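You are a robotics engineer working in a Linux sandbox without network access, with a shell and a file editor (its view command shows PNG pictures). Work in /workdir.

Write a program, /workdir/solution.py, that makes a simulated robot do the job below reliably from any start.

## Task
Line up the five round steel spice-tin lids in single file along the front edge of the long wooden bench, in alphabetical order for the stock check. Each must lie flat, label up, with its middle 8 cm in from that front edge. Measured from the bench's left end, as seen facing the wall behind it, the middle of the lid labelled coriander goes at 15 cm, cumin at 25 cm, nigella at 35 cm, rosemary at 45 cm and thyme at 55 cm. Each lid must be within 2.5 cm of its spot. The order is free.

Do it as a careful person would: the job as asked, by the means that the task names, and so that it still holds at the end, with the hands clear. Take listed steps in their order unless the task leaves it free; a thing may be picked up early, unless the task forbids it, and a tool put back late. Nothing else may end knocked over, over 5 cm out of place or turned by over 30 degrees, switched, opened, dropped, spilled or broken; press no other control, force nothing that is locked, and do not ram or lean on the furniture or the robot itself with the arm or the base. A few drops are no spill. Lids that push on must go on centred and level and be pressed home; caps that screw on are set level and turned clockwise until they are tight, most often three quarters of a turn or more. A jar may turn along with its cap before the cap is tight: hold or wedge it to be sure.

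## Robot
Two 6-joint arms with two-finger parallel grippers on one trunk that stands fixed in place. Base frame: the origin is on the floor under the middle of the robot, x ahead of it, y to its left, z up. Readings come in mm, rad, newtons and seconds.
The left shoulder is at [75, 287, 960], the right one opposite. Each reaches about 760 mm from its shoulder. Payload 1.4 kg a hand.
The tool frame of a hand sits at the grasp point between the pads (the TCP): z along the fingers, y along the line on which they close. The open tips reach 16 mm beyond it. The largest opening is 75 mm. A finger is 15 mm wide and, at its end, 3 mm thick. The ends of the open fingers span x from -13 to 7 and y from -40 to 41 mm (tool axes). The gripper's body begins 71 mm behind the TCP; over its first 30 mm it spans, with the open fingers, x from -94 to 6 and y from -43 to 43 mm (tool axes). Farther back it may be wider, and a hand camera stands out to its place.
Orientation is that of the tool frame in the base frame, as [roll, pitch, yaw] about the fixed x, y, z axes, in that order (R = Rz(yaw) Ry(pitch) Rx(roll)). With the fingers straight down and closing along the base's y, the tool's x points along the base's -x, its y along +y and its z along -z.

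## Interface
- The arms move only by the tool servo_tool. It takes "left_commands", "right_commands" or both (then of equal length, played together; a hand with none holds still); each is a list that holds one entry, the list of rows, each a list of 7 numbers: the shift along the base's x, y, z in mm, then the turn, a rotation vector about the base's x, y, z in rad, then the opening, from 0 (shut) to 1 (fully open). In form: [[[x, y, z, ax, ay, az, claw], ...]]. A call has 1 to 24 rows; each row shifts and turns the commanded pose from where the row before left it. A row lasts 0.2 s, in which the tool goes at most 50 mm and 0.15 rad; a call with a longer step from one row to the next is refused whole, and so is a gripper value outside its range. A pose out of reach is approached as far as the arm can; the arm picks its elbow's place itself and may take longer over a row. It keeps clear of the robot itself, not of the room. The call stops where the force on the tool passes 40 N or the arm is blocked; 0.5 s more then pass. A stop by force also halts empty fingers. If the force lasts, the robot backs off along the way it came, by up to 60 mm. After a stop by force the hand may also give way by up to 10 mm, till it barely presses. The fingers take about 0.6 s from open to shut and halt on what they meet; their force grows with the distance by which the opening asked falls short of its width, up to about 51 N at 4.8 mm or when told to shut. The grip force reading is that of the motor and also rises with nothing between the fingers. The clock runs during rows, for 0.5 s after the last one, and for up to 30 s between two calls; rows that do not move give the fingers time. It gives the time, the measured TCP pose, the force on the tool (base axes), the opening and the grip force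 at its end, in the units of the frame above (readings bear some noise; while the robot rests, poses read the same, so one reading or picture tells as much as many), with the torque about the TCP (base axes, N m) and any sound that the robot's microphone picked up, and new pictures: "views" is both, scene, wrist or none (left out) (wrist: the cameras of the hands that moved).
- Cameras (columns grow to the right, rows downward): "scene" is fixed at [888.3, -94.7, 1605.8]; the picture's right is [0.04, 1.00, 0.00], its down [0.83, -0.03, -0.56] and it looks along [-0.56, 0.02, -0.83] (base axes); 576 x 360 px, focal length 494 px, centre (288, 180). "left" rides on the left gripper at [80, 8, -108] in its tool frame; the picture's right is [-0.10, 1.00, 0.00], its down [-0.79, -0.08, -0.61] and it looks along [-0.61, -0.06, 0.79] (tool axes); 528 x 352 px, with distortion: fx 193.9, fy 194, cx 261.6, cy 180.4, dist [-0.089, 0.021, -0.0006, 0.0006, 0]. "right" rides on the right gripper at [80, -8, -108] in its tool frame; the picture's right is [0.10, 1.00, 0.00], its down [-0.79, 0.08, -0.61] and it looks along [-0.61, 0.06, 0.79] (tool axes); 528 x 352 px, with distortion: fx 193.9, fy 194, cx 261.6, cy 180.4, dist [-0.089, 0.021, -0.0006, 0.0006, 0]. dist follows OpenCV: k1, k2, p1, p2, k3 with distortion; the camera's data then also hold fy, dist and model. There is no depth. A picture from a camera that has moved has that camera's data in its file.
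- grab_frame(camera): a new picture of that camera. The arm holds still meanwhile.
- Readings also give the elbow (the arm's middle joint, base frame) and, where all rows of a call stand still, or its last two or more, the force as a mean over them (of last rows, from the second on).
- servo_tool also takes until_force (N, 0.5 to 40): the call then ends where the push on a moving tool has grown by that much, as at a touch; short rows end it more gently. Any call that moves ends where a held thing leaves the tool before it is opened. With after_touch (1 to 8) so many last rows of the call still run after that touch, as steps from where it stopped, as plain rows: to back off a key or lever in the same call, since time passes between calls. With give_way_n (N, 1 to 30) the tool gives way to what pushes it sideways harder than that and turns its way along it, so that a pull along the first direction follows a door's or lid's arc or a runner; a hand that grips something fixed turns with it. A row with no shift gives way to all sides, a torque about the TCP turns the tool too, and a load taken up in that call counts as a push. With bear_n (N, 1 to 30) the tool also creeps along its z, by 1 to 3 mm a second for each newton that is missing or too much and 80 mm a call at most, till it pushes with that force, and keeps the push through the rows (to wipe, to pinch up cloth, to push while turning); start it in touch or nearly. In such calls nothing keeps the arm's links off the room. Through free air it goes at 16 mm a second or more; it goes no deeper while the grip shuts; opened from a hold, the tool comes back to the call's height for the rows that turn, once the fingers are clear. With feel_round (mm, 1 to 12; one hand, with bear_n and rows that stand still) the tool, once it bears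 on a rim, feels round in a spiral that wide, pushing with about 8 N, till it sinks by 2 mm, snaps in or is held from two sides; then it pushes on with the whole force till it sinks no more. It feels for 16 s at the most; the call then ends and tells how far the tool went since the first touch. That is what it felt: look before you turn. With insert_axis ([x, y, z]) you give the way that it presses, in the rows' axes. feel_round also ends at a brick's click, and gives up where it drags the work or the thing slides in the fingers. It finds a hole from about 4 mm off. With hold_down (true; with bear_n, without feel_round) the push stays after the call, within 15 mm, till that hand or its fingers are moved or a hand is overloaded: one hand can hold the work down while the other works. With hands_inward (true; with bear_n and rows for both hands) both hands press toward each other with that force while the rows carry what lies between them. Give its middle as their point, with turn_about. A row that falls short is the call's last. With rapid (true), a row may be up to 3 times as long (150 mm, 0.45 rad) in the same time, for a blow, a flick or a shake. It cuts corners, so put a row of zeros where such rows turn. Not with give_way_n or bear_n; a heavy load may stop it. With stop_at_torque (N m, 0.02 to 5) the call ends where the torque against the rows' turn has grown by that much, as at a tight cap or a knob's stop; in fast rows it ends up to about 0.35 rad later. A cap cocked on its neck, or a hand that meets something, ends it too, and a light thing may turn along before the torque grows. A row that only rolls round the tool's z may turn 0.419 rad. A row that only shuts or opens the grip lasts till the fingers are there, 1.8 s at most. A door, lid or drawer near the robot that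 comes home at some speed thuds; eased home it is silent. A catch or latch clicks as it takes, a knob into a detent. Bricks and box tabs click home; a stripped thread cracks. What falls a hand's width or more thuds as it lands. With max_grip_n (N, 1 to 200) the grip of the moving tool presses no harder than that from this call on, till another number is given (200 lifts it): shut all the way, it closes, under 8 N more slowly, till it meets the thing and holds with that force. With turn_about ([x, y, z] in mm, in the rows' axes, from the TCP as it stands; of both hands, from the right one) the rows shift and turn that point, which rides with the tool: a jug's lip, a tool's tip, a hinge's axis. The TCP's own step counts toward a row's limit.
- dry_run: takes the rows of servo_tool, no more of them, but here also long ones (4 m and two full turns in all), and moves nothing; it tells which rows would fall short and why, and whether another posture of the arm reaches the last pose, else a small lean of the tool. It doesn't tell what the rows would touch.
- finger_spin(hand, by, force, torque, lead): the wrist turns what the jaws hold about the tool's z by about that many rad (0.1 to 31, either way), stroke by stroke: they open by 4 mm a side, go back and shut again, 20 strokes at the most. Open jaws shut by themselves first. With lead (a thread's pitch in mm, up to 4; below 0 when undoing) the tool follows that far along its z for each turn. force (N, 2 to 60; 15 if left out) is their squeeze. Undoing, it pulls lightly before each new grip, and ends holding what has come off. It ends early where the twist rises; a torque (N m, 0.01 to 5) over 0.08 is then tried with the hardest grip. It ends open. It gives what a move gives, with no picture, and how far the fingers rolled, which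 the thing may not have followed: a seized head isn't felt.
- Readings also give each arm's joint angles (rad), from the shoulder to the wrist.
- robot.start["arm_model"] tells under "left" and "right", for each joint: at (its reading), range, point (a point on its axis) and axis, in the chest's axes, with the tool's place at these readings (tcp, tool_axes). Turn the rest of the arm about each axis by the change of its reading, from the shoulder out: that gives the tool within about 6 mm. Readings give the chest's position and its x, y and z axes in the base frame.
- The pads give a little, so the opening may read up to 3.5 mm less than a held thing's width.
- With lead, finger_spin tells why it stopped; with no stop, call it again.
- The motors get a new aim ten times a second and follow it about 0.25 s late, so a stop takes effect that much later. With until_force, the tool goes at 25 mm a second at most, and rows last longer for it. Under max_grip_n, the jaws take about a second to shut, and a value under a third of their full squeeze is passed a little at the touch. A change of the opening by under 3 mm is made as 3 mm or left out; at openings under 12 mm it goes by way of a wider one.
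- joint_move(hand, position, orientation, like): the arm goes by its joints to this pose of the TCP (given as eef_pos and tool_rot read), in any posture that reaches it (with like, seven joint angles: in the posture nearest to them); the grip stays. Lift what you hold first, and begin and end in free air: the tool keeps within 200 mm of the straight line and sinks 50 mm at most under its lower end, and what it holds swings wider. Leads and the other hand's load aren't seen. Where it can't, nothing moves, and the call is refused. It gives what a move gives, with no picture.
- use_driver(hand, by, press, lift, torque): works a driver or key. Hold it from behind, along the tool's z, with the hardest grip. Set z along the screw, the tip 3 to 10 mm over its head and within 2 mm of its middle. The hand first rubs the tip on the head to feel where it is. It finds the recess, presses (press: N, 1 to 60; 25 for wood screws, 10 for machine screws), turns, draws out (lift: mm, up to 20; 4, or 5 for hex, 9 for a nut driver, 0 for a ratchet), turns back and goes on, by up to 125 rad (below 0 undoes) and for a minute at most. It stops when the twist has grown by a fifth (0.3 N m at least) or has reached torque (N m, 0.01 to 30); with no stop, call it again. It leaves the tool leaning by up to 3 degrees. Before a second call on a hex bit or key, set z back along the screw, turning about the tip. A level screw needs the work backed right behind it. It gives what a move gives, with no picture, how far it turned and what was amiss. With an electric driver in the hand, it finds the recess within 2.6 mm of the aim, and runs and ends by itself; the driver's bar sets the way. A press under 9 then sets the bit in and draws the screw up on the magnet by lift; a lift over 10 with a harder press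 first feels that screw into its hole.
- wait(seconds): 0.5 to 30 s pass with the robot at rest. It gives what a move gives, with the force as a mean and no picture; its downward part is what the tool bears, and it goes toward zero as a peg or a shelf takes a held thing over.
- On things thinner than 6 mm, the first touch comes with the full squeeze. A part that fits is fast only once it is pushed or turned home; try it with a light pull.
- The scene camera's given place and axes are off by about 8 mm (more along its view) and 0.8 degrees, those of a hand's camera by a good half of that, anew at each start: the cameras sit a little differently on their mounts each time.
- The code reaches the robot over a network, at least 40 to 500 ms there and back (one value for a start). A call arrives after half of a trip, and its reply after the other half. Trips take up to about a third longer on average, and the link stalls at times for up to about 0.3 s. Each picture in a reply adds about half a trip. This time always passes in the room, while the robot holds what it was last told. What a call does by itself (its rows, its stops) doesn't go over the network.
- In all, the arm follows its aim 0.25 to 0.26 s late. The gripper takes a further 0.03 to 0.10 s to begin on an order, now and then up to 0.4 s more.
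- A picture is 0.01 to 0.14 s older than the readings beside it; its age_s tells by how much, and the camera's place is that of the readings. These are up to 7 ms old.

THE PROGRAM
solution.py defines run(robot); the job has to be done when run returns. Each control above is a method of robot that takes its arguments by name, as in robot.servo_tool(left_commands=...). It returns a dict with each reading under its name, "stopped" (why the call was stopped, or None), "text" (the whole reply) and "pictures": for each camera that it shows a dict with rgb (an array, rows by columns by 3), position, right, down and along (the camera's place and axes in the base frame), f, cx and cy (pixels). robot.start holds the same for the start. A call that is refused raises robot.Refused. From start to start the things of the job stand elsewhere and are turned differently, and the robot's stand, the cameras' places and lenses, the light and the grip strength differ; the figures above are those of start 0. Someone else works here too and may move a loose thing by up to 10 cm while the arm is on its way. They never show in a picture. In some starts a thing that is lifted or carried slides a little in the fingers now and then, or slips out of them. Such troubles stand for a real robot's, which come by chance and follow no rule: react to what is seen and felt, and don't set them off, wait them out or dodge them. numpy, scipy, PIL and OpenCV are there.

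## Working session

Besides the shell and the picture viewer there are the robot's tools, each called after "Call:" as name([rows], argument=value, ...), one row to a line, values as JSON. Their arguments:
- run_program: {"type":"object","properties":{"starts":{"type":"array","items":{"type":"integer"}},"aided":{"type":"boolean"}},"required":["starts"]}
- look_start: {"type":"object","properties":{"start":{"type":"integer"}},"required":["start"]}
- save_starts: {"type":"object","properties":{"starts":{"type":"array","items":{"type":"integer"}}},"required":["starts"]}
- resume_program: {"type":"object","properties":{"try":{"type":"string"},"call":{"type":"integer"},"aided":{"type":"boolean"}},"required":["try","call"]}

Start 0 reads:
time: 0.0
left_eef_pos: [261.2, 81.6, 990.2]
left_tool_rot: [3.14, 0.003, 3.135]
left_force: [0.3, 1.3, -0.4]
left_wrist_torque: [0.02, -0.01, -0.01]
left_gripper_width: 75.0
left_grasp_force: 0.2
left_joint angles: [0.731, 0.213, 0.0, 1.546, 1.379, 1.574, 0.724]
left_elbow: [117.2, 249.2, 1217.9]
right_eef_pos: [302.8, -148.2, 993.5]
right_tool_rot: [3.137, 0.021, -3.14]
right_force: [-0.5, -0.6, 0.1]
right_wrist_torque: [0.01, 0.03, 0.02]
right_gripper_width: 75.0
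right_grasp_force: 0.0
right_joint angles: [0.49, 0.182, 0.0, 1.569, 1.37, 1.576, 0.489]
right_elbow: [119.9, -268.1, 1220.0]
chest position: [-0.0, -0.0, 960.0]
chest axes: [[1.0, -0.0004, 0.0], [0.0004, 1.0, 0.0], [0.0, 0.0, 1.0]]
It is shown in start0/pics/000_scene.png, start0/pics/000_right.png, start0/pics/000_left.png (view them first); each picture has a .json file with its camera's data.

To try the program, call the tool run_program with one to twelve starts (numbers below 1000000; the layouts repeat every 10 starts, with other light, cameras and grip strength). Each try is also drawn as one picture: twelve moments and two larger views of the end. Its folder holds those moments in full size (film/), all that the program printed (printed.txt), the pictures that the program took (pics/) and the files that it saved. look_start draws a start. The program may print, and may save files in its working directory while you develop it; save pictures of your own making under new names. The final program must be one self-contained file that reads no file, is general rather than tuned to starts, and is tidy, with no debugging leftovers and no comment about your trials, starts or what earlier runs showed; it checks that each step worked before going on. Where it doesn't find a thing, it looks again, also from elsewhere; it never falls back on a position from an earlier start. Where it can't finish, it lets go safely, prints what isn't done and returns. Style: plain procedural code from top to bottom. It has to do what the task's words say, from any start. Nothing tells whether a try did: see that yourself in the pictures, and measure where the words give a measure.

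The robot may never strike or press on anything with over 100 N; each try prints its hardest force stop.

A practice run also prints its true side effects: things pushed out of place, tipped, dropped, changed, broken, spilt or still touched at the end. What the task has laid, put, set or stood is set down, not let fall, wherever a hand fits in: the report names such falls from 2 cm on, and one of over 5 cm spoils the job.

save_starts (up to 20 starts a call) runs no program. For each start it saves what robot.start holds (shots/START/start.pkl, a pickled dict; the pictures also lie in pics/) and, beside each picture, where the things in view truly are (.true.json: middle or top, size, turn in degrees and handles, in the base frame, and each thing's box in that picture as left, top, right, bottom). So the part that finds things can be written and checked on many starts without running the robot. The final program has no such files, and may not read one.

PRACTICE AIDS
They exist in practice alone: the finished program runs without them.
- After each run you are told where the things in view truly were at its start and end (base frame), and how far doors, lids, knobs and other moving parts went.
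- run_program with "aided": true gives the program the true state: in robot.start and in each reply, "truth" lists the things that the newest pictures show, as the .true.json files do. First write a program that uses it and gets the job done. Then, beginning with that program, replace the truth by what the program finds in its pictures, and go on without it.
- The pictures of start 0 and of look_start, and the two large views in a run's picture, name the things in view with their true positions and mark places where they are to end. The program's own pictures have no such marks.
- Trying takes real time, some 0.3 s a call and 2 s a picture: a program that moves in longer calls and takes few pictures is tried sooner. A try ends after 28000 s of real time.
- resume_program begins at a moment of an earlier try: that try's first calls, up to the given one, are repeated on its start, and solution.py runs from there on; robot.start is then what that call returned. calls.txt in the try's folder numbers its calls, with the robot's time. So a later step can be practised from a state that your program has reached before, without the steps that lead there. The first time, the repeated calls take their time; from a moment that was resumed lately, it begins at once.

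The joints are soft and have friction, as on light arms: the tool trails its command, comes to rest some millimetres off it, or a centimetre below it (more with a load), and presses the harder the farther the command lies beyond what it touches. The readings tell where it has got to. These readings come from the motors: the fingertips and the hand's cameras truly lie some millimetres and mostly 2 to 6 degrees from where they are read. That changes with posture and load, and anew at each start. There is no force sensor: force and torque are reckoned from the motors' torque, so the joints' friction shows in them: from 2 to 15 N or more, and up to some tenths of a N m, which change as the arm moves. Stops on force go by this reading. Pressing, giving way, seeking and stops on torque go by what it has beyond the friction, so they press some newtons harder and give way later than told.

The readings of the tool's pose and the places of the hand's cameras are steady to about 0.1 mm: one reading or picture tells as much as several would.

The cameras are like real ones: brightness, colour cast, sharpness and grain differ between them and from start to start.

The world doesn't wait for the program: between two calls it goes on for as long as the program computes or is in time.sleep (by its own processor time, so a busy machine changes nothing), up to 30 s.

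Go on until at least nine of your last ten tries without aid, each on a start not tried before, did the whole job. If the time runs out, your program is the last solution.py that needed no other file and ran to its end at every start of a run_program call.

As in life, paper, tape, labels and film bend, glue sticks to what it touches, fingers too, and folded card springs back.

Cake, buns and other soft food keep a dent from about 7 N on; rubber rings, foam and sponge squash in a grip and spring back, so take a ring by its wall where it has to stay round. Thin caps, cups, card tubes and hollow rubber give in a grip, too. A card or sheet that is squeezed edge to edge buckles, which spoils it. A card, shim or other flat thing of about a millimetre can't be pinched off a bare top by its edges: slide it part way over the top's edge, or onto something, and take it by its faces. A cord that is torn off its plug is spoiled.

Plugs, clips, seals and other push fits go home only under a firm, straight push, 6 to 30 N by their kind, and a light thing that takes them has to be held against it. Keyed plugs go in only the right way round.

```bash
cd /workdir; ls -laR . | head -50; cat start0/pics/*.json; nproc; free -g; python3 -c "import cv2, numpy, scipy; print(cv2.__version__, numpy.__version__, scipy.__version__)"; pip list 2>/dev/null
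```

```text
.:
total 16
drwxr-xr-x  4 agent agent 4096 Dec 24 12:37 .
drwxr-xr-x 22 root  root  4096 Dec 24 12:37 ..
drwxr-xr-x  2 agent agent 4096 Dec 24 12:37 pics
drwxr-xr-x  3 agent agent 4096 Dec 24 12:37 start0

./pics:
total 8
drwxr-xr-x 2 agent agent 4096 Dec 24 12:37 .
drwxr-xr-x 4 agent agent 4096 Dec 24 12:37 ..

./start0:
total 12
drwxr-xr-x 3 agent agent 4096 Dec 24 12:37 .
drwxr-xr-x 4 agent agent 4096 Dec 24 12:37 ..
drwxr-xr-x 2 agent agent 4096 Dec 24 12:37 pics

./start0/pics:
total 808
drwxr-xr-x 2 agent agent   4096 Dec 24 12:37 .
drwxr-xr-x 3 agent agent   4096 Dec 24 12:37 ..
-rw-r--r-- 1 agent agent    273 Jan  1  1970 000_left.json
-rw-r--r-- 1 agent agent 249531 Jan  1  1970 000_left.png
-rw-r--r-- 1 agent agent    274 Jan  1  1970 000_right.json
-rw-r--r-- 1 agent agent 252891 Jan  1  1970 000_right.png
-rw-r--r-- 1 agent agent    193 Jan  1  1970 000_scene.json
-rw-r--r-- 1 agent agent 301741 Jan  1  1970 000_scene.png
{"position": [180.3, 90.5, 1097.3], "right": [0.1036, 0.9946, 0.0029], "down": [0.7837, -0.0833, 0.6156], "along": [0.6125, -0.0615, -0.7881], "f": 193.9, "cx": 261.6, "cy": 180.4, "fy": 194.0, "dist": [-0.089, 0.021, -0.0006, 0.0006, 0], "model": "radial", "age_s": 0.124}{"position": [221.1, -156.5, 1101.1], "right": [-0.0986, 0.9951, 0.0039], "down": [0.7738, 0.0742, 0.6292], "along": [0.6257, 0.0651, -0.7773], "f": 193.9, "cx": 261.6, "cy": 180.4, "fy": 194.0, "dist": [-0.089, 0.021, -0.0006, 0.0006, 0], "model": "radial", "age_s": 0.134}{"position": [888.3, -94.7, 1605.8], "right": [0.0374, 0.9993, 0.0], "down": [0.8283, -0.031, -0.5594], "along": [-0.559, 0.0209, -0.8289], "f": 494.5, "cx": 288.0, "cy": 180.0, "age_s": 0.115}2
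               total        used        free      shared  buff/cache   available
Mem:               3           0           3           0           0           3
Swap:              0           0           0
4.12.0 2.3.5 1.16.1
```

View /workdir/start0/pics/000_scene.png

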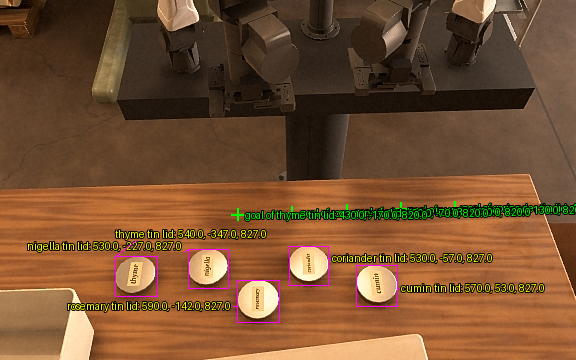

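View /workdir/start0/pics/000_left.png

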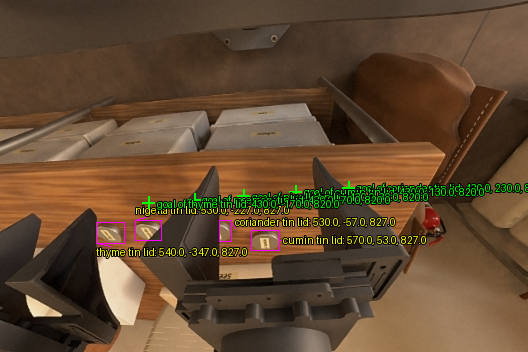

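View /workdir/start0/pics/000_right.png

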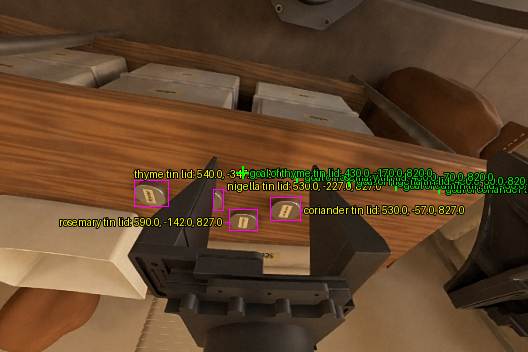

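Call:
save_starts(starts=[0,1,2,3,4,5,6,7,8,9,10,11,12,13,14,15,16,17,18,19])

```text
shots/0: start.pkl, pics/000_scene.true.json, pics/000_right.true.json, pics/000_left.true.json
shots/1: start.pkl, pics/000_scene.true.json, pics/000_right.true.json, pics/000_left.true.json
shots/2: start.pkl, pics/000_scene.true.json, pics/000_right.true.json, pics/000_left.true.json
shots/3: start.pkl, pics/000_scene.true.json, pics/000_right.true.json, pics/000_left.true.json
shots/4: start.pkl, pics/000_scene.true.json, pics/000_right.true.json, pics/000_left.true.json
shots/5: start.pkl, pics/000_scene.true.json, pics/000_right.true.json, pics/000_left.true.json
shots/6: start.pkl, pics/000_scene.true.json, pics/000_right.true.json, pics/000_left.true.json
shots/7: start.pkl, pics/000_scene.true.json, pics/000_right.true.json, pics/000_left.true.json
shots/8: start.pkl, pics/000_scene.true.json, pics/000_right.true.json, pics/000_left.true.json
shots/9: start.pkl, pics/000_scene.true.json, pics/000_right.true.json, pics/000_left.true.json
shots/10: start.pkl, pics/000_scene.true.json, pics/000_right.true.json, pics/000_left.true.json
shots/11: start.pkl, pics/000_scene.true.json, pics/000_right.true.json, pics/000_left.true.json
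shots/12: start.pkl, pics/000_scene.true.json, pics/000_right.true.json, pics/000_left.true.json
shots/13: start.pkl, pics/000_scene.true.json, pics/000_right.true.json, pics/000_left.true.json
shots/14: start.pkl, pics/000_scene.true.json, pics/000_right.true.json, pics/000_left.true.json
shots/15: start.pkl, pics/000_scene.true.json, pics/000_right.true.json, pics/000_left.true.json
shots/16: start.pkl, pics/000_scene.true.json, pics/000_right.true.json, pics/000_left.true.json
shots/17: start.pkl, pics/000_scene.true.json, pics/000_right.true.json, pics/000_left.true.json
shots/18: start.pkl, pics/000_scene.true.json, pics/000_right.true.json, pics/000_left.true.json
shots/19: start.pkl, pics/000_scene.true.json, pics/000_right.true.json, pics/000_left.true.json
```

```bash
cd /workdir; ls -R shots/0; cat shots/0/pics/000_scene.true.json; echo; python3 -c "
import pickle
s=pickle.load(open('shots/0/start.pkl','rb'))
for k,v in s.items():
    if k=='pictures':
        for c,p in v.items(): print(c,{a:(b if a!='rgb' else b.shape) for a,b in p.items()})
    else: print(k,repr(v))
"; fc-list | head -30; python3 -c "import torch" ; python3 -c "import sklearn"; python3 -c "import matplotlib"; python3 -c "import PIL; print(PIL.__version__)"; find / -name "*.ttf" -o -name "*.otf" 2>/dev/null | grep -v ^/proc | head -30
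```

```text
shots/0:
pics
start.pkl

shots/0/pics:
000_left.json
000_left.png
000_left.true.json
000_right.json
000_right.png
000_right.true.json
000_scene.json
000_scene.png
000_scene.true.json
{"time_s": 0.0, "things": [{"name": "coriander tin lid", "centre": [530.0, -57.0, 827.0], "size": [66.0, 69.0, 14.0], "yaw": 180.0, "tilt": 0, "foot_top_z": [820.0, 834.0], "box": [289, 246, 328, 285]}, {"name": "long bench", "top": [480.0, -450.0, 820.0], "size": [200.0, 1400.0], "yaw": 180.0}, {"name": "cumin tin lid", "centre": [570.0, 53.0, 827.0], "size": [66.0, 69.0, 14.0], "yaw": 180.0, "tilt": 0, "foot_top_z": [820.0, 834.0], "box": [356, 265, 397, 306]}, {"name": "nigella tin lid", "centre": [530.0, -227.0, 827.0], "size": [66.0, 69.0, 14.0], "yaw": 180.0, "tilt": 0, "foot_top_z": [820.0, 834.0], "box": [188, 249, 228, 288]}, {"name": "rosemary tin lid", "centre": [590.0, -142.0, 827.0], "size": [66.0, 69.0, 14.0], "yaw": 180.0, "tilt": 0, "foot_top_z": [820.0, 834.0], "box": [237, 280, 279, 322]}, {"name": "thyme tin lid", "centre": [540.0, -347.0, 827.0], "size": [66.0, 69.0, 14.0], "yaw": 180.0, "tilt": 0, "foot_top_z": [820.0, 834.0], "box": [115, 256, 157, 296]}]}
stopped None
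text 'time: 0.0\nleft_eef_pos: [261.2, 81.6, 990.2]\nleft_tool_rot: [3.14, 0.003, 3.135]\nleft_force: [0.3, 1.3, -0.4]\nleft_wrist_torque: [0.02, -0.01, -0.01]\nleft_gripper_width: 75.0\nleft_grasp_force: 0.2\nleft_joint angles: [0.731, 0.213, 0.0, 1.546, 1.379, 1.574, 0.724]\nleft_elbow: [117.2, 249.2, 1217.9]\nright_eef_pos: [302.8, -148.2, 993.5]\nright_tool_rot: [3.137, 0.021, -3.14]\nright_force: [-0.5, -0.6, 0.1]\nright_wrist_torque: [0.01, 0.03, 0.02]\nright_gripper_width: 75.0\nright_grasp_force: 0.0\nright_joint angles: [0.49, 0.182, 0.0, 1.569, 1.37, 1.576, 0.489]\nright_elbow: [119.9, -268.1, 1220.0]\nchest position: [-0.0, -0.0, 960.0]\nchest axes: [[1.0, -0.0004, 0.0], [0.0004, 1.0, 0.0], [0.0, 0.0, 1.0]]'
time 0.0
left_eef_pos [261.2, 81.6, 990.2]
left_tool_rot [3.14, 0.003, 3.135]
left_force [0.3, 1.3, -0.4]
left_wrist_torque [0.02, -0.01, -0.01]
left_gripper_width 75.0
left_grasp_force 0.2
left_joint angles [0.731, 0.213, 0.0, 1.546, 1.379, 1.574, 0.724]
left_elbow [117.2, 249.2, 1217.9]
right_eef_pos [302.8, -148.2, 993.5]
right_tool_rot [3.137, 0.021, -3.14]
right_force [-0.5, -0.6, 0.1]
right_wrist_torque [0.01, 0.03, 0.02]
right_gripper_width 75.0
right_grasp_force 0.0
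right_joint angles [0.49, 0.182, 0.0, 1.569, 1.37, 1.576, 0.489]
right_elbow [119.9, -268.1, 1220.0]
chest position [-0.0, -0.0, 960.0]
chest axes [[1.0, -0.0004, 0.0], [0.0004, 1.0, 0.0], [0.0, 0.0, 1.0]]
scene {'position': array([ 888.3,  -94.7, 1605.8]), 'right': array([0.0374, 0.9993, 0.    ]), 'down': array([ 0.8283, -0.031 , -0.5594]), 'along': array([-0.559 ,  0.0209, -0.8289]), 'f': 494.5, 'cx': 288.0, 'cy': 180.0, 'age_s': 0.115, 'rgb': (360, 576, 3)}
right {'position': array([ 221.1, -156.5, 1101.1]), 'right': array([-0.0986,  0.9951,  0.0039]), 'down': array([0.7738, 0.0742, 0.6292]), 'along': array([ 0.6257,  0.0651, -0.7773]), 'f': 193.9, 'cx': 261.6, 'cy': 180.4, 'fy': 194.0, 'dist': array([-0.089 ,  0.021 , -0.0006,  0.0006,  0.    ]), 'model': 'radial', 'age_s': 0.134, 'rgb': (352, 528, 3)}
left {'position': array([ 180.3,   90.5, 1097.3]), 'right': array([0.1036, 0.9946, 0.0029]), 'down': array([ 0.7837, -0.0833,  0.6156]), 'along': array([ 0.6125, -0.0615, -0.7881]), 'f': 193.9, 'cx': 261.6, 'cy': 180.4, 'fy': 194.0, 'dist': array([-0.089 ,  0.021 , -0.0006,  0.0006,  0.    ]), 'model': 'radial', 'age_s': 0.124, 'rgb': (352, 528, 3)}
arm_model {'left': {'at': [0.73042, 0.21328, 0.0, 1.54706, 1.37951, 1.57481, 0.72466], 'range': [[-2.58309, 3.01942], [-1.53589, 2.05949], [0.0, 0.0], [0.03491, 3.05433], [-1.53589, 1.53589], [0.03491, 3.10669], [-2.05949, 2.05949]], 'point': [[60.0, 300.0, -40.9], [74.9, 286.6, 0.0], [74.9, 286.6, 0.0], [116.5, 249.4, 258.0], [304.1, 81.3, 270.8], [333.7, 54.9, 196.9], [304.4, 81.3, 161.5]], 'axis': [[0.0, 0.0, -1.0], [0.6672, 0.7449, 0.0], [0.0, 0.0, 0.0], [0.6672, 0.7449, 0.0], [0.6672, 0.7449, 0.0], [0.7449, -0.6672, 0.0018], [-0.004, -0.0018, 1.0]], 'slides': [False, False, False, False, False, False, False], 'tcp': [260.9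, 81.8, 30.3], 'tool_axes': [[-1.0, 0.0057, -0.004], [0.0057, 1.0, 0.0018], [0.004, 0.0018, -1.0]]}, 'right': {'at': [0.48974, 0.18239, 0.0, 1.56888, 1.36973, 1.57568, 0.48817], 'range': [[-2.58309, 3.01942], [-1.53589, 2.05949], [0.0, 0.0], [0.03491, 3.05433], [-1.53589, 1.53589], [0.03491, 3.10669], [-2.05949, 2.05949]], 'point': [[60.0, -300.0, -40.9], [77.6, -290.6, 0.0], [77.6, -290.6, 0.0], [119.9, -268.1, 259.6], [342.1, -149.6, 274.7], [378.3, -130.3, 201.5], [344.2, -148.7, 165.4]], 'axis': [[0.0, 0.0, 1.0], [-0.4704, 0.8825, 0.0], [0.0, 0.0, 0.0], [-0.4704, 0.8825, 0.0], [-0.4704, 0.8825, 0.0], [-0.8823, -0.4703, -0.0207], [0.0205, 0.0054, -0.9998]], 'slides': [False, False, False, False, False, False, False], 'tcp': [302.9, -148.1, 33.5], 'tool_axes': [[-0.9998, -0.0014, -0.0206], [-0.0015, 1.0, 0.0054], [0.0205, 0.0054, -0.9998]]}}
12.3.0
Traceback (most recent call last):
  File "<string>", line 1, in <module>
    import torch
ModuleNotFoundError: No module named 'torch'
Traceback (most recent call last):
  File "<string>", line 1, in <module>
    import sklearn
ModuleNotFoundError: No module named 'sklearn'
Traceback (most recent call last):
  File "<string>", line 1, in <module>
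    import matplotlib
ModuleNotFoundError: No module named 'matplotlib'
```

```bash
cd /workdir; mkdir -p dev; cat > dev/mont.py <<'E'
import pickle,numpy as np,cv2
for a in (0,10):
    ims=[pickle.load(open(f'shots/{i}/start.pkl','rb'))['pictures']['scene']['rgb'] for i in range(a,a+10)]
    ims+= [np.zeros_like(ims[0])]*2
    m=np.vstack([np.hstack(ims[r*3:r*3+3]) for r in range(4)])
    cv2.imwrite(f'dev/m{a}.png',m[:,:,::-1])
E
python3 dev/mont.py
```

```text
(no output)
```

View /workdir/dev/m0.png

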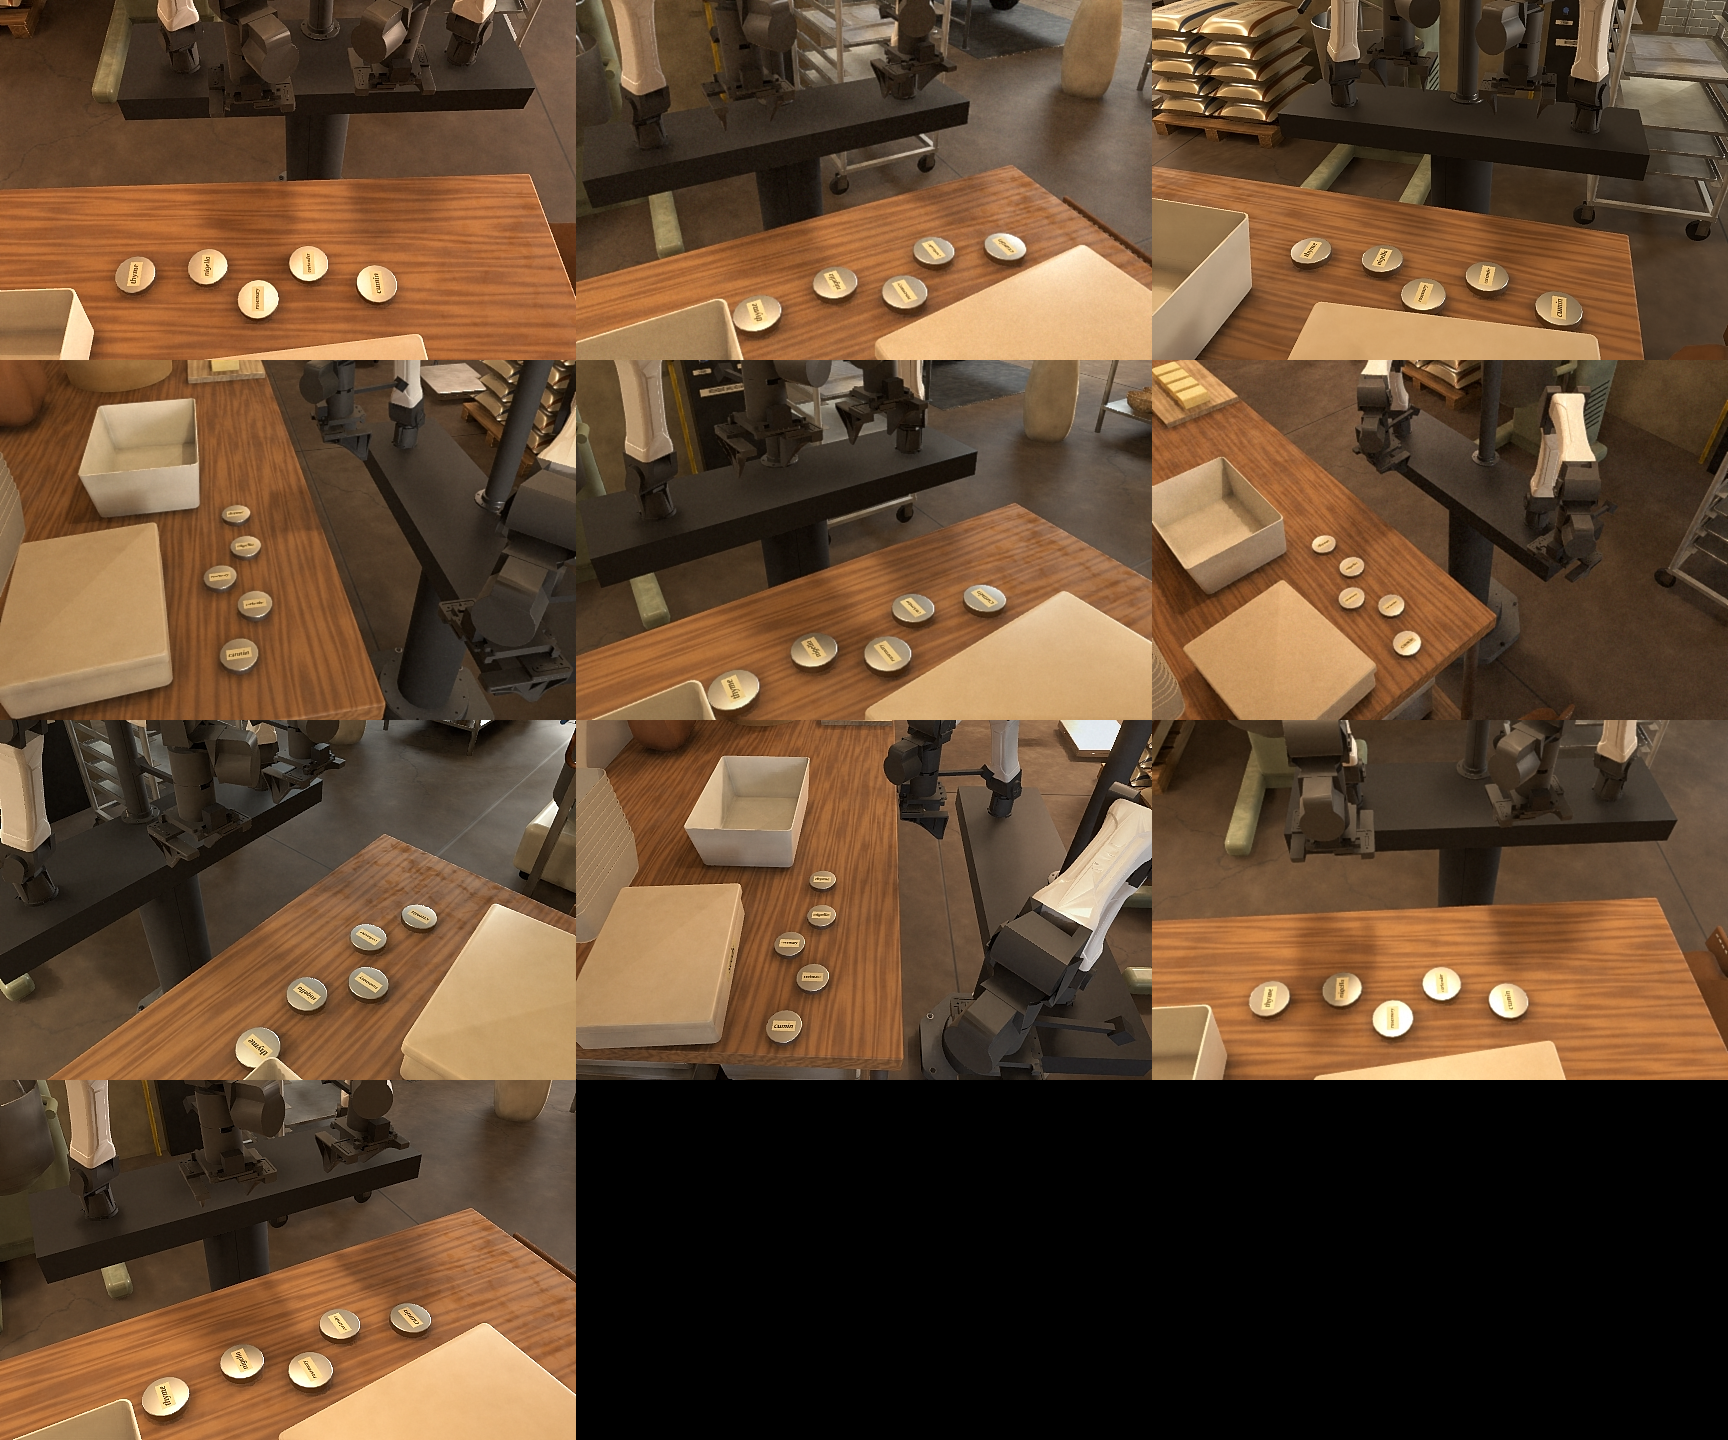

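```bash
cd /workdir; python3 -c "
import json,pickle,numpy as np
for i in range(20):
    s=pickle.load(open(f'shots/{i}/start.pkl','rb'))
    th={}
    for c in ('scene','left','right'):
        t=json.load(open(f'shots/{i}/pics/000_{c}.true.json'))
        for x in t['things']: th[x['name']]=x
    print(i,'L',s['left_eef_pos'],s['left_tool_rot'],'R',s['right_eef_pos'],s['right_tool_rot'],s['chest position'], s['pictures']['scene']['position'],s['pictures']['scene']['f'],s['pictures']['left']['f'],s['pictures']['left']['dist'])
    if i<11:
      for n,x in sorted(th.items()): print('    ',n,x.get('centre',x.get('top')),x['size'],x['yaw'])
"
```

```text
0 L [261.2, 81.6, 990.2] [3.14, 0.003, 3.135] R [302.8, -148.2, 993.5] [3.137, 0.021, -3.14] [-0.0, -0.0, 960.0] [ 888.3  -94.7 1605.8] 494.5 193.9 [-0.089   0.021  -0.0006  0.0006  0.    ]
     coriander tin lid [530.0, -57.0, 827.0] [66.0, 69.0, 14.0] 180.0
     cumin tin lid [570.0, 53.0, 827.0] [66.0, 69.0, 14.0] 180.0
     long bench [480.0, -450.0, 820.0] [200.0, 1400.0] 180.0
     nigella tin lid [530.0, -227.0, 827.0] [66.0, 69.0, 14.0] 180.0
     rosemary tin lid [590.0, -142.0, 827.0] [66.0, 69.0, 14.0] 180.0
     thyme tin lid [540.0, -347.0, 827.0] [66.0, 69.0, 14.0] 180.0
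1 L [291.6, 164.7, 990.3] [3.14, 0.005, 3.14] R [306.5, -139.4, 993.8] [3.133, 0.021, -3.138] [0.0, -0.2, 960.1] [1079.8 -259.1 1364. ] 494.5 193.9 [-0.089   0.021  -0.0006  0.0006  0.    ]
     coriander tin lid [580.0, 79.0, 827.0] [66.0, 69.0, 14.0] 180.0
     cumin tin lid [620.0, 189.0, 827.0] [66.0, 69.0, 14.0] 180.0
     long bench [530.0, -450.0, 820.0] [200.0, 1400.0] 180.0
     nigella tin lid [580.0, -91.0, 827.0] [66.0, 69.0, 14.0] 180.0
     rosemary tin lid [640.0, -6.0, 827.0] [66.0, 69.0, 14.0] 180.0
     thyme tin lid [590.0, -211.0, 827.0] [66.0, 69.0, 14.0] 180.0
2 L [294.4, 154.9, 990.9] [-3.131, 0.0, 3.14] R [266.5, -62.3, 1015.1] [3.141, 0.007, -3.14] [-0.1, -0.2, 959.9] [1127.8  211.  1354.5] 489.8 193.9 [-0.089   0.021  -0.0006  0.0006  0.    ]
     coriander tin lid [580.0, 155.0, 827.0] [66.0, 69.0, 14.0] 180.0
     cumin tin lid [620.0, 265.0, 827.0] [66.0, 69.0, 14.0] 180.0
     long bench [530.0, -450.0, 820.0] [200.0, 1400.0] 180.0
     nigella tin lid [580.0, -15.0, 827.0] [66.0, 69.0, 14.0] 180.0
     rosemary tin lid [640.0, 70.0, 827.0] [66.0, 69.0, 14.0] 180.0
     thyme tin lid [590.0, -135.0, 827.0] [66.0, 69.0, 14.0] 180.0
3 L [228.2, 496.7, 988.8] [3.131, -0.002, -3.136] R [262.1, -78.3, 990.8] [3.14, 0.005, -3.14] [0.0, 0.1, 959.9] [ 563.6  811.7 1513.9] 488.4 193.9 [-0.089   0.021  -0.0006  0.0006  0.    ]
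     coriander tin lid [530.0, 193.0, 827.0] [66.0, 69.0, 14.0] 180.0
     cumin tin lid [570.0, 303.0, 827.0] [66.0, 69.0, 14.0] 180.0
     long bench [480.0, -400.0, 820.0] [200.0, 1400.0] -180.0
     nigella tin lid [530.0, 23.0, 827.0] [66.0, 69.0, 14.0] 180.0
     rosemary tin lid [590.0, 108.0, 827.0] [66.0, 69.0, 14.0] 180.0
     thyme tin lid [540.0, -97.0, 827.0] [66.0, 69.0, 14.0] 180.0
4 L [264.6, 70.2, 1019.0] [3.14, 0.007, 3.138] R [297.6, -149.1, 1023.6] [3.133, 0.001, -3.14] [-0.0, -0.1, 960.2] [1010.6 -369.9 1342.1] 494.5 193.9 [-0.089   0.021  -0.0006  0.0006  0.    ]
     coriander tin lid [530.0, -15.0, 827.0] [66.0, 69.0, 14.0] 180.0
     cumin tin lid [570.0, 95.0, 827.0] [66.0, 69.0, 14.0] 180.0
     long bench [480.0, -450.0, 820.0] [200.0, 1400.0] 180.0
     nigella tin lid [530.0, -185.0, 827.0] [66.0, 69.0, 14.0] 180.0
     rosemary tin lid [590.0, -100.0, 827.0] [66.0, 69.0, 14.0] 180.0
     thyme tin lid [540.0, -305.0, 827.0] [66.0, 69.0, 14.0] 180.0
5 L [220.7, 506.3, 988.5] [3.131, -0.006, -3.138] R [271.6, -30.6, 991.3] [3.129, 0.004, 3.142] [-0.1, -0.0, 960.0] [ 922.9  862.4 1825.5] 494.5 193.9 [-0.089   0.021  -0.0006  0.0006  0.    ]
     coriander tin lid [530.0, 237.0, 827.0] [66.0, 69.0, 14.0] 180.0
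     cumin tin lid [570.0, 347.0, 827.0] [66.0, 69.0, 14.0] 180.0
     long bench [480.0, -400.0, 820.0] [200.0, 1400.0] 180.0
     nigella tin lid [530.0, 67.0, 827.0] [66.0, 69.0, 14.0] 180.0
     rosemary tin lid [590.0, 152.0, 827.0] [66.0, 69.0, 14.0] 180.0
     thyme tin lid [540.0, -53.0, 827.0] [66.0, 69.0, 14.0] 180.0
6 L [298.0, 152.0, 990.3] [3.138, 0.003, 3.14] R [313.7, -115.6, 990.5] [-3.14, 0.005, -3.14] [0.0, 0.0, 960.1] [ 872.6 -475.  1436.2] 460.3 193.9 [-0.089   0.021  -0.0006  0.0006  0.    ]
     coriander tin lid [580.0, 55.0, 827.0] [66.0, 69.0, 14.0] 180.0
     cumin tin lid [620.0, 165.0, 827.0] [66.0, 69.0, 14.0] 180.0
     long bench [530.0, -450.0, 820.0] [200.0, 1400.0] 180.0
     nigella tin lid [580.0, -115.0, 827.0] [66.0, 69.0, 14.0] 180.0
     rosemary tin lid [640.0, -30.0, 827.0] [66.0, 69.0, 14.0] 180.0
     thyme tin lid [590.0, -235.0, 827.0] [66.0, 69.0, 14.0] 180.0
7 L [214.5, 511.0, 989.6] [3.129, -0.002, -3.136] R [268.6, -46.5, 990.7] [3.137, 0.002, 3.142] [0.1, 0.1, 959.9] [ 410.1  786.8 1576.6] 444.4 193.9 [-0.089   0.021  -0.0006  0.0006  0.    ]
     coriander tin lid [530.0, 270.0, 827.0] [66.0, 69.0, 14.0] 180.0
     cumin tin lid [570.0, 380.0, 827.0] [66.0, 69.0, 14.0] 180.0
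     long bench [480.0, -400.0, 820.0] [200.0, 1400.0] 180.0
     nigella tin lid [530.0, 100.0, 827.0] [66.0, 69.0, 14.0] 180.0
     rosemary tin lid [590.0, 185.0, 827.0] [66.0, 69.0, 14.0] 180.0
     thyme tin lid [540.0, -20.0, 827.0] [66.0, 69.0, 14.0] 180.0
8 L [271.6, 27.8, 991.7] [-3.14, 0.007, 3.137] R [333.6, -289.9, 990.5] [3.136, 0.007, 3.14] [-0.2, -0.1, 959.9] [ 942.8 -179.8 1563.1] 493.3 193.9 [-0.089   0.021  -0.0006  0.0006  0.    ]
     coriander tin lid [530.0, -125.0, 827.0] [66.0, 69.0, 14.0] 180.0
     cumin tin lid [570.0, -15.0, 827.0] [66.0, 69.0, 14.0] 180.0
     long bench [480.0, -500.0, 820.0] [200.0, 1400.0] 180.0
     nigella tin lid [530.0, -295.0, 827.0] [66.0, 69.0, 14.0] 180.0
     rosemary tin lid [590.0, -210.0, 827.0] [66.0, 69.0, 14.0] 180.0
     thyme tin lid [540.0, -415.0, 827.0] [66.0, 69.0, 14.0] 180.0
9 L [309.1, 121.8, 990.8] [-3.133, -0.002, 3.136] R [313.4, -114.9, 990.5] [-3.136, 0.004, -3.138] [0.0, 0.1, 959.9] [ 988.7 -314.2 1428.4] 494.5 193.9 [-0.089   0.021  -0.0006  0.0006  0.    ]
     coriander tin lid [530.0, -7.0, 827.0] [66.0, 69.0, 14.0] 180.0
     cumin tin lid [570.0, 103.0, 827.0] [66.0, 69.0, 14.0] 180.0
     long bench [480.0, -400.0, 820.0] [200.0, 1400.0] 180.0
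     nigella tin lid [530.0, -177.0, 827.0] [66.0, 69.0, 14.0] 180.0
     rosemary tin lid [590.0, -92.0, 827.0] [66.0, 69.0, 14.0] 180.0
     thyme tin lid [540.0, -297.0, 827.0] [66.0, 69.0, 14.0] 180.0
10 L [264.5, 70.5, 990.3] [3.138, 0.005, 3.14] R [325.2, -222.5, 990.0] [3.138, -0.001, 3.14] [-0.1, 0.0, 960.0] [1072.8   79.9 1368.7] 494.5 193.9 [-0.089   0.021  -0.0006  0.0006  0.    ]
     coriander tin lid [530.0, -57.0, 827.0] [66.0, 69.0, 14.0] 180.0
     cumin tin lid [570.0, 53.0, 827.0] [66.0, 69.0, 14.0] 180.0
     long bench [480.0, -450.0, 820.0] [200.0, 1400.0] 180.0
     nigella tin lid [530.0, -227.0, 827.0] [66.0, 69.0, 14.0] 180.0
     rosemary tin lid [590.0, -142.0, 827.0] [66.0, 69.0, 14.0] 180.0
     thyme tin lid [540.0, -347.0, 827.0] [66.0, 69.0, 14.0] 180.0
11 L [303.8, 136.1, 990.6] [-3.135, 0.0, 3.138] R [303.2, -136.8, 1012.7] [3.136, -0.001, -3.138] [-0.0, -0.0, 960.1] [ 873.2  178.9 1605.9] 454.3 193.9 [-0.089   0.021  -0.0006  0.0006  0.    ]
12 L [326.9, 220.0, 990.3] [-3.133, 0.002, -3.14] R [263.6, -72.6, 990.6] [-3.141, 0.005, -3.14] [-0.2, 0.0, 960.0] [ 938.7  508.1 1401.1] 402.7 193.9 [-0.089   0.021  -0.0006  0.0006  0.    ]
13 L [228.9, 497.1, 989.1] [3.129, -0.002, -3.136] R [269.1, -41.4, 991.4] [3.133, 0.0, -3.14] [-0.1, -0.1, 960.0] [ 589.8  701.9 1616.6] 450.8 193.9 [-0.089   0.021  -0.0006  0.0006  0.    ]
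14 L [253.9, 95.9, 1025.8] [-3.135, -0.004, 3.138] R [282.8, -176.4, 1019.7] [3.133, 0.002, 3.142] [0.0, -0.1, 960.0] [ 934.4   87.4 1524.4] 450.1 193.9 [-0.089   0.021  -0.0006  0.0006  0.    ]
15 L [342.1, 289.2, 990.5] [-3.135, -0.009, 3.141] R [264.3, -73.4, 991.0] [3.135, 0.01, -3.14] [0.0, -0.2, 959.8] [ 744.2  633.7 1478. ] 369.4 193.9 [-0.089   0.021  -0.0006  0.0006  0.    ]
16 L [306.9, 133.9, 990.3] [3.136, 0.005, 3.14] R [297.3, -150.1, 1021.4] [3.135, -0.002, 3.141] [-0.1, -0.0, 960.2] [ 826.9 -427.2 1514.2] 473.0 193.9 [-0.089   0.021  -0.0006  0.0006  0.    ]
17 L [214.4, 511.6, 988.6] [3.131, -0.003, -3.136] R [267.4, -59.4, 990.6] [3.141, 0.007, -3.14] [0.0, -0.0, 960.1] [1102.9   15.4 1468.4] 494.5 193.9 [-0.089   0.021  -0.0006  0.0006  0.    ]
18 L [261.8, 71.4, 1012.1] [-3.133, -0.003, 3.136] R [297.8, -259.6, 1022.7] [3.136, 0.005, 3.14] [0.0, 0.2, 959.9] [ 749.1 -537.2 1579.3] 408.8 193.9 [-0.089   0.021  -0.0006  0.0006  0.    ]
19 L [313.5, 109.9, 991.0] [-3.133, -0.002, 3.137] R [290.3, -161.2, 989.7] [3.136, -0.005, -3.138] [-0.1, -0.2, 960.0] [ 667.5  423.2 1576.5] 452.1 193.9 [-0.089   0.021  -0.0006  0.0006  0.    ]
```

View /workdir/dev/m10.png

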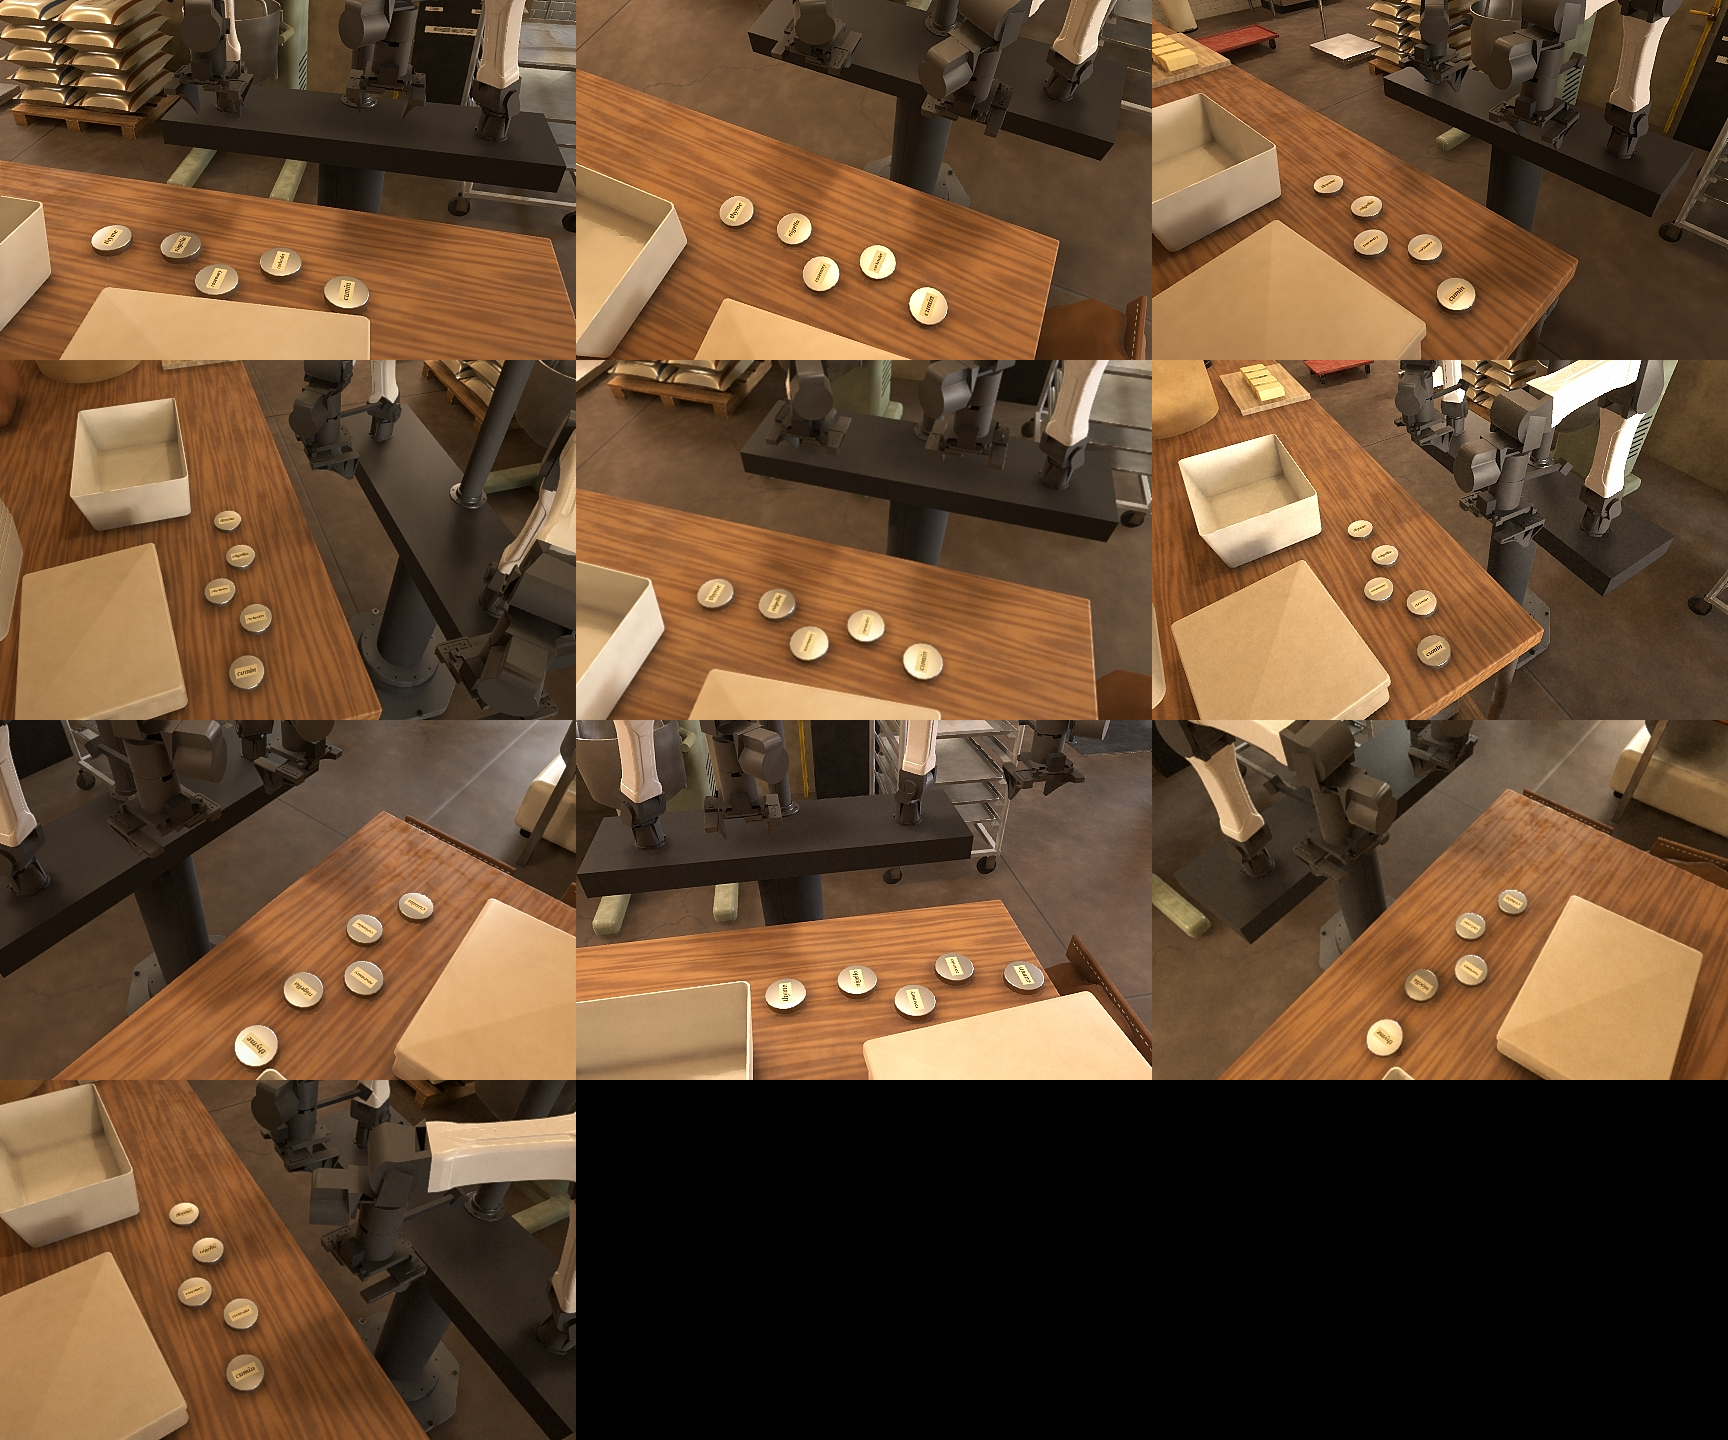

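Call:
look_start(start=3)

```text
time: 0.0
left_eef_pos: [228.2, 496.7, 988.8]
left_tool_rot: [3.131, -0.002, -3.136]
left_force: [1.2, -0.5, -0.2]
left_wrist_torque: [0.01, -0.01, 0.04]
left_gripper_width: 75.0
left_grasp_force: 0.1
left_joint angles: [-0.744, 0.059, 0.0, 1.73, 1.346, 1.58, -0.737]
left_elbow: [86.2, 324.2, 1223.9]
right_eef_pos: [262.1, -78.3, 990.8]
right_tool_rot: [3.14, 0.005, -3.14]
right_force: [-0.2, -0.6, 0.0]
right_wrist_torque: [-0.01, 0.04, 0.01]
right_gripper_width: 75.0
right_grasp_force: 0.1
right_joint angles: [0.735, 0.222, 0.0, 1.534, 1.381, 1.574, 0.733]
right_elbow: [118.1, -248.2, 1217.9]
chest position: [0.0, 0.1, 959.9]
chest axes: [[1.0, 0.0, 0.0], [0.0, 1.0, 0.0], [0.0, 0.0, 1.0]]
pictures: runs/002_start3/pics/000_scene.png, runs/002_start3/pics/000_right.png, runs/002_start3/pics/000_left.png
```

```bash
cd /workdir; cat > dev/mont2.py <<'E'
import pickle,numpy as np,cv2
ims=[]
for i in (1,3,7):
    s=pickle.load(open(f'shots/{i}/start.pkl','rb'))
    ims.append(np.hstack([cv2.resize(s['pictures'][c]['rgb'],None,fx=1.5,fy=1.5,interpolation=cv2.INTER_CUBIC) for c in ('right','left')]))
cv2.imwrite('dev/w.png',np.vstack(ims)[:,:,::-1])
E
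python3 dev/mont2.py
```

```text
(no output)
```

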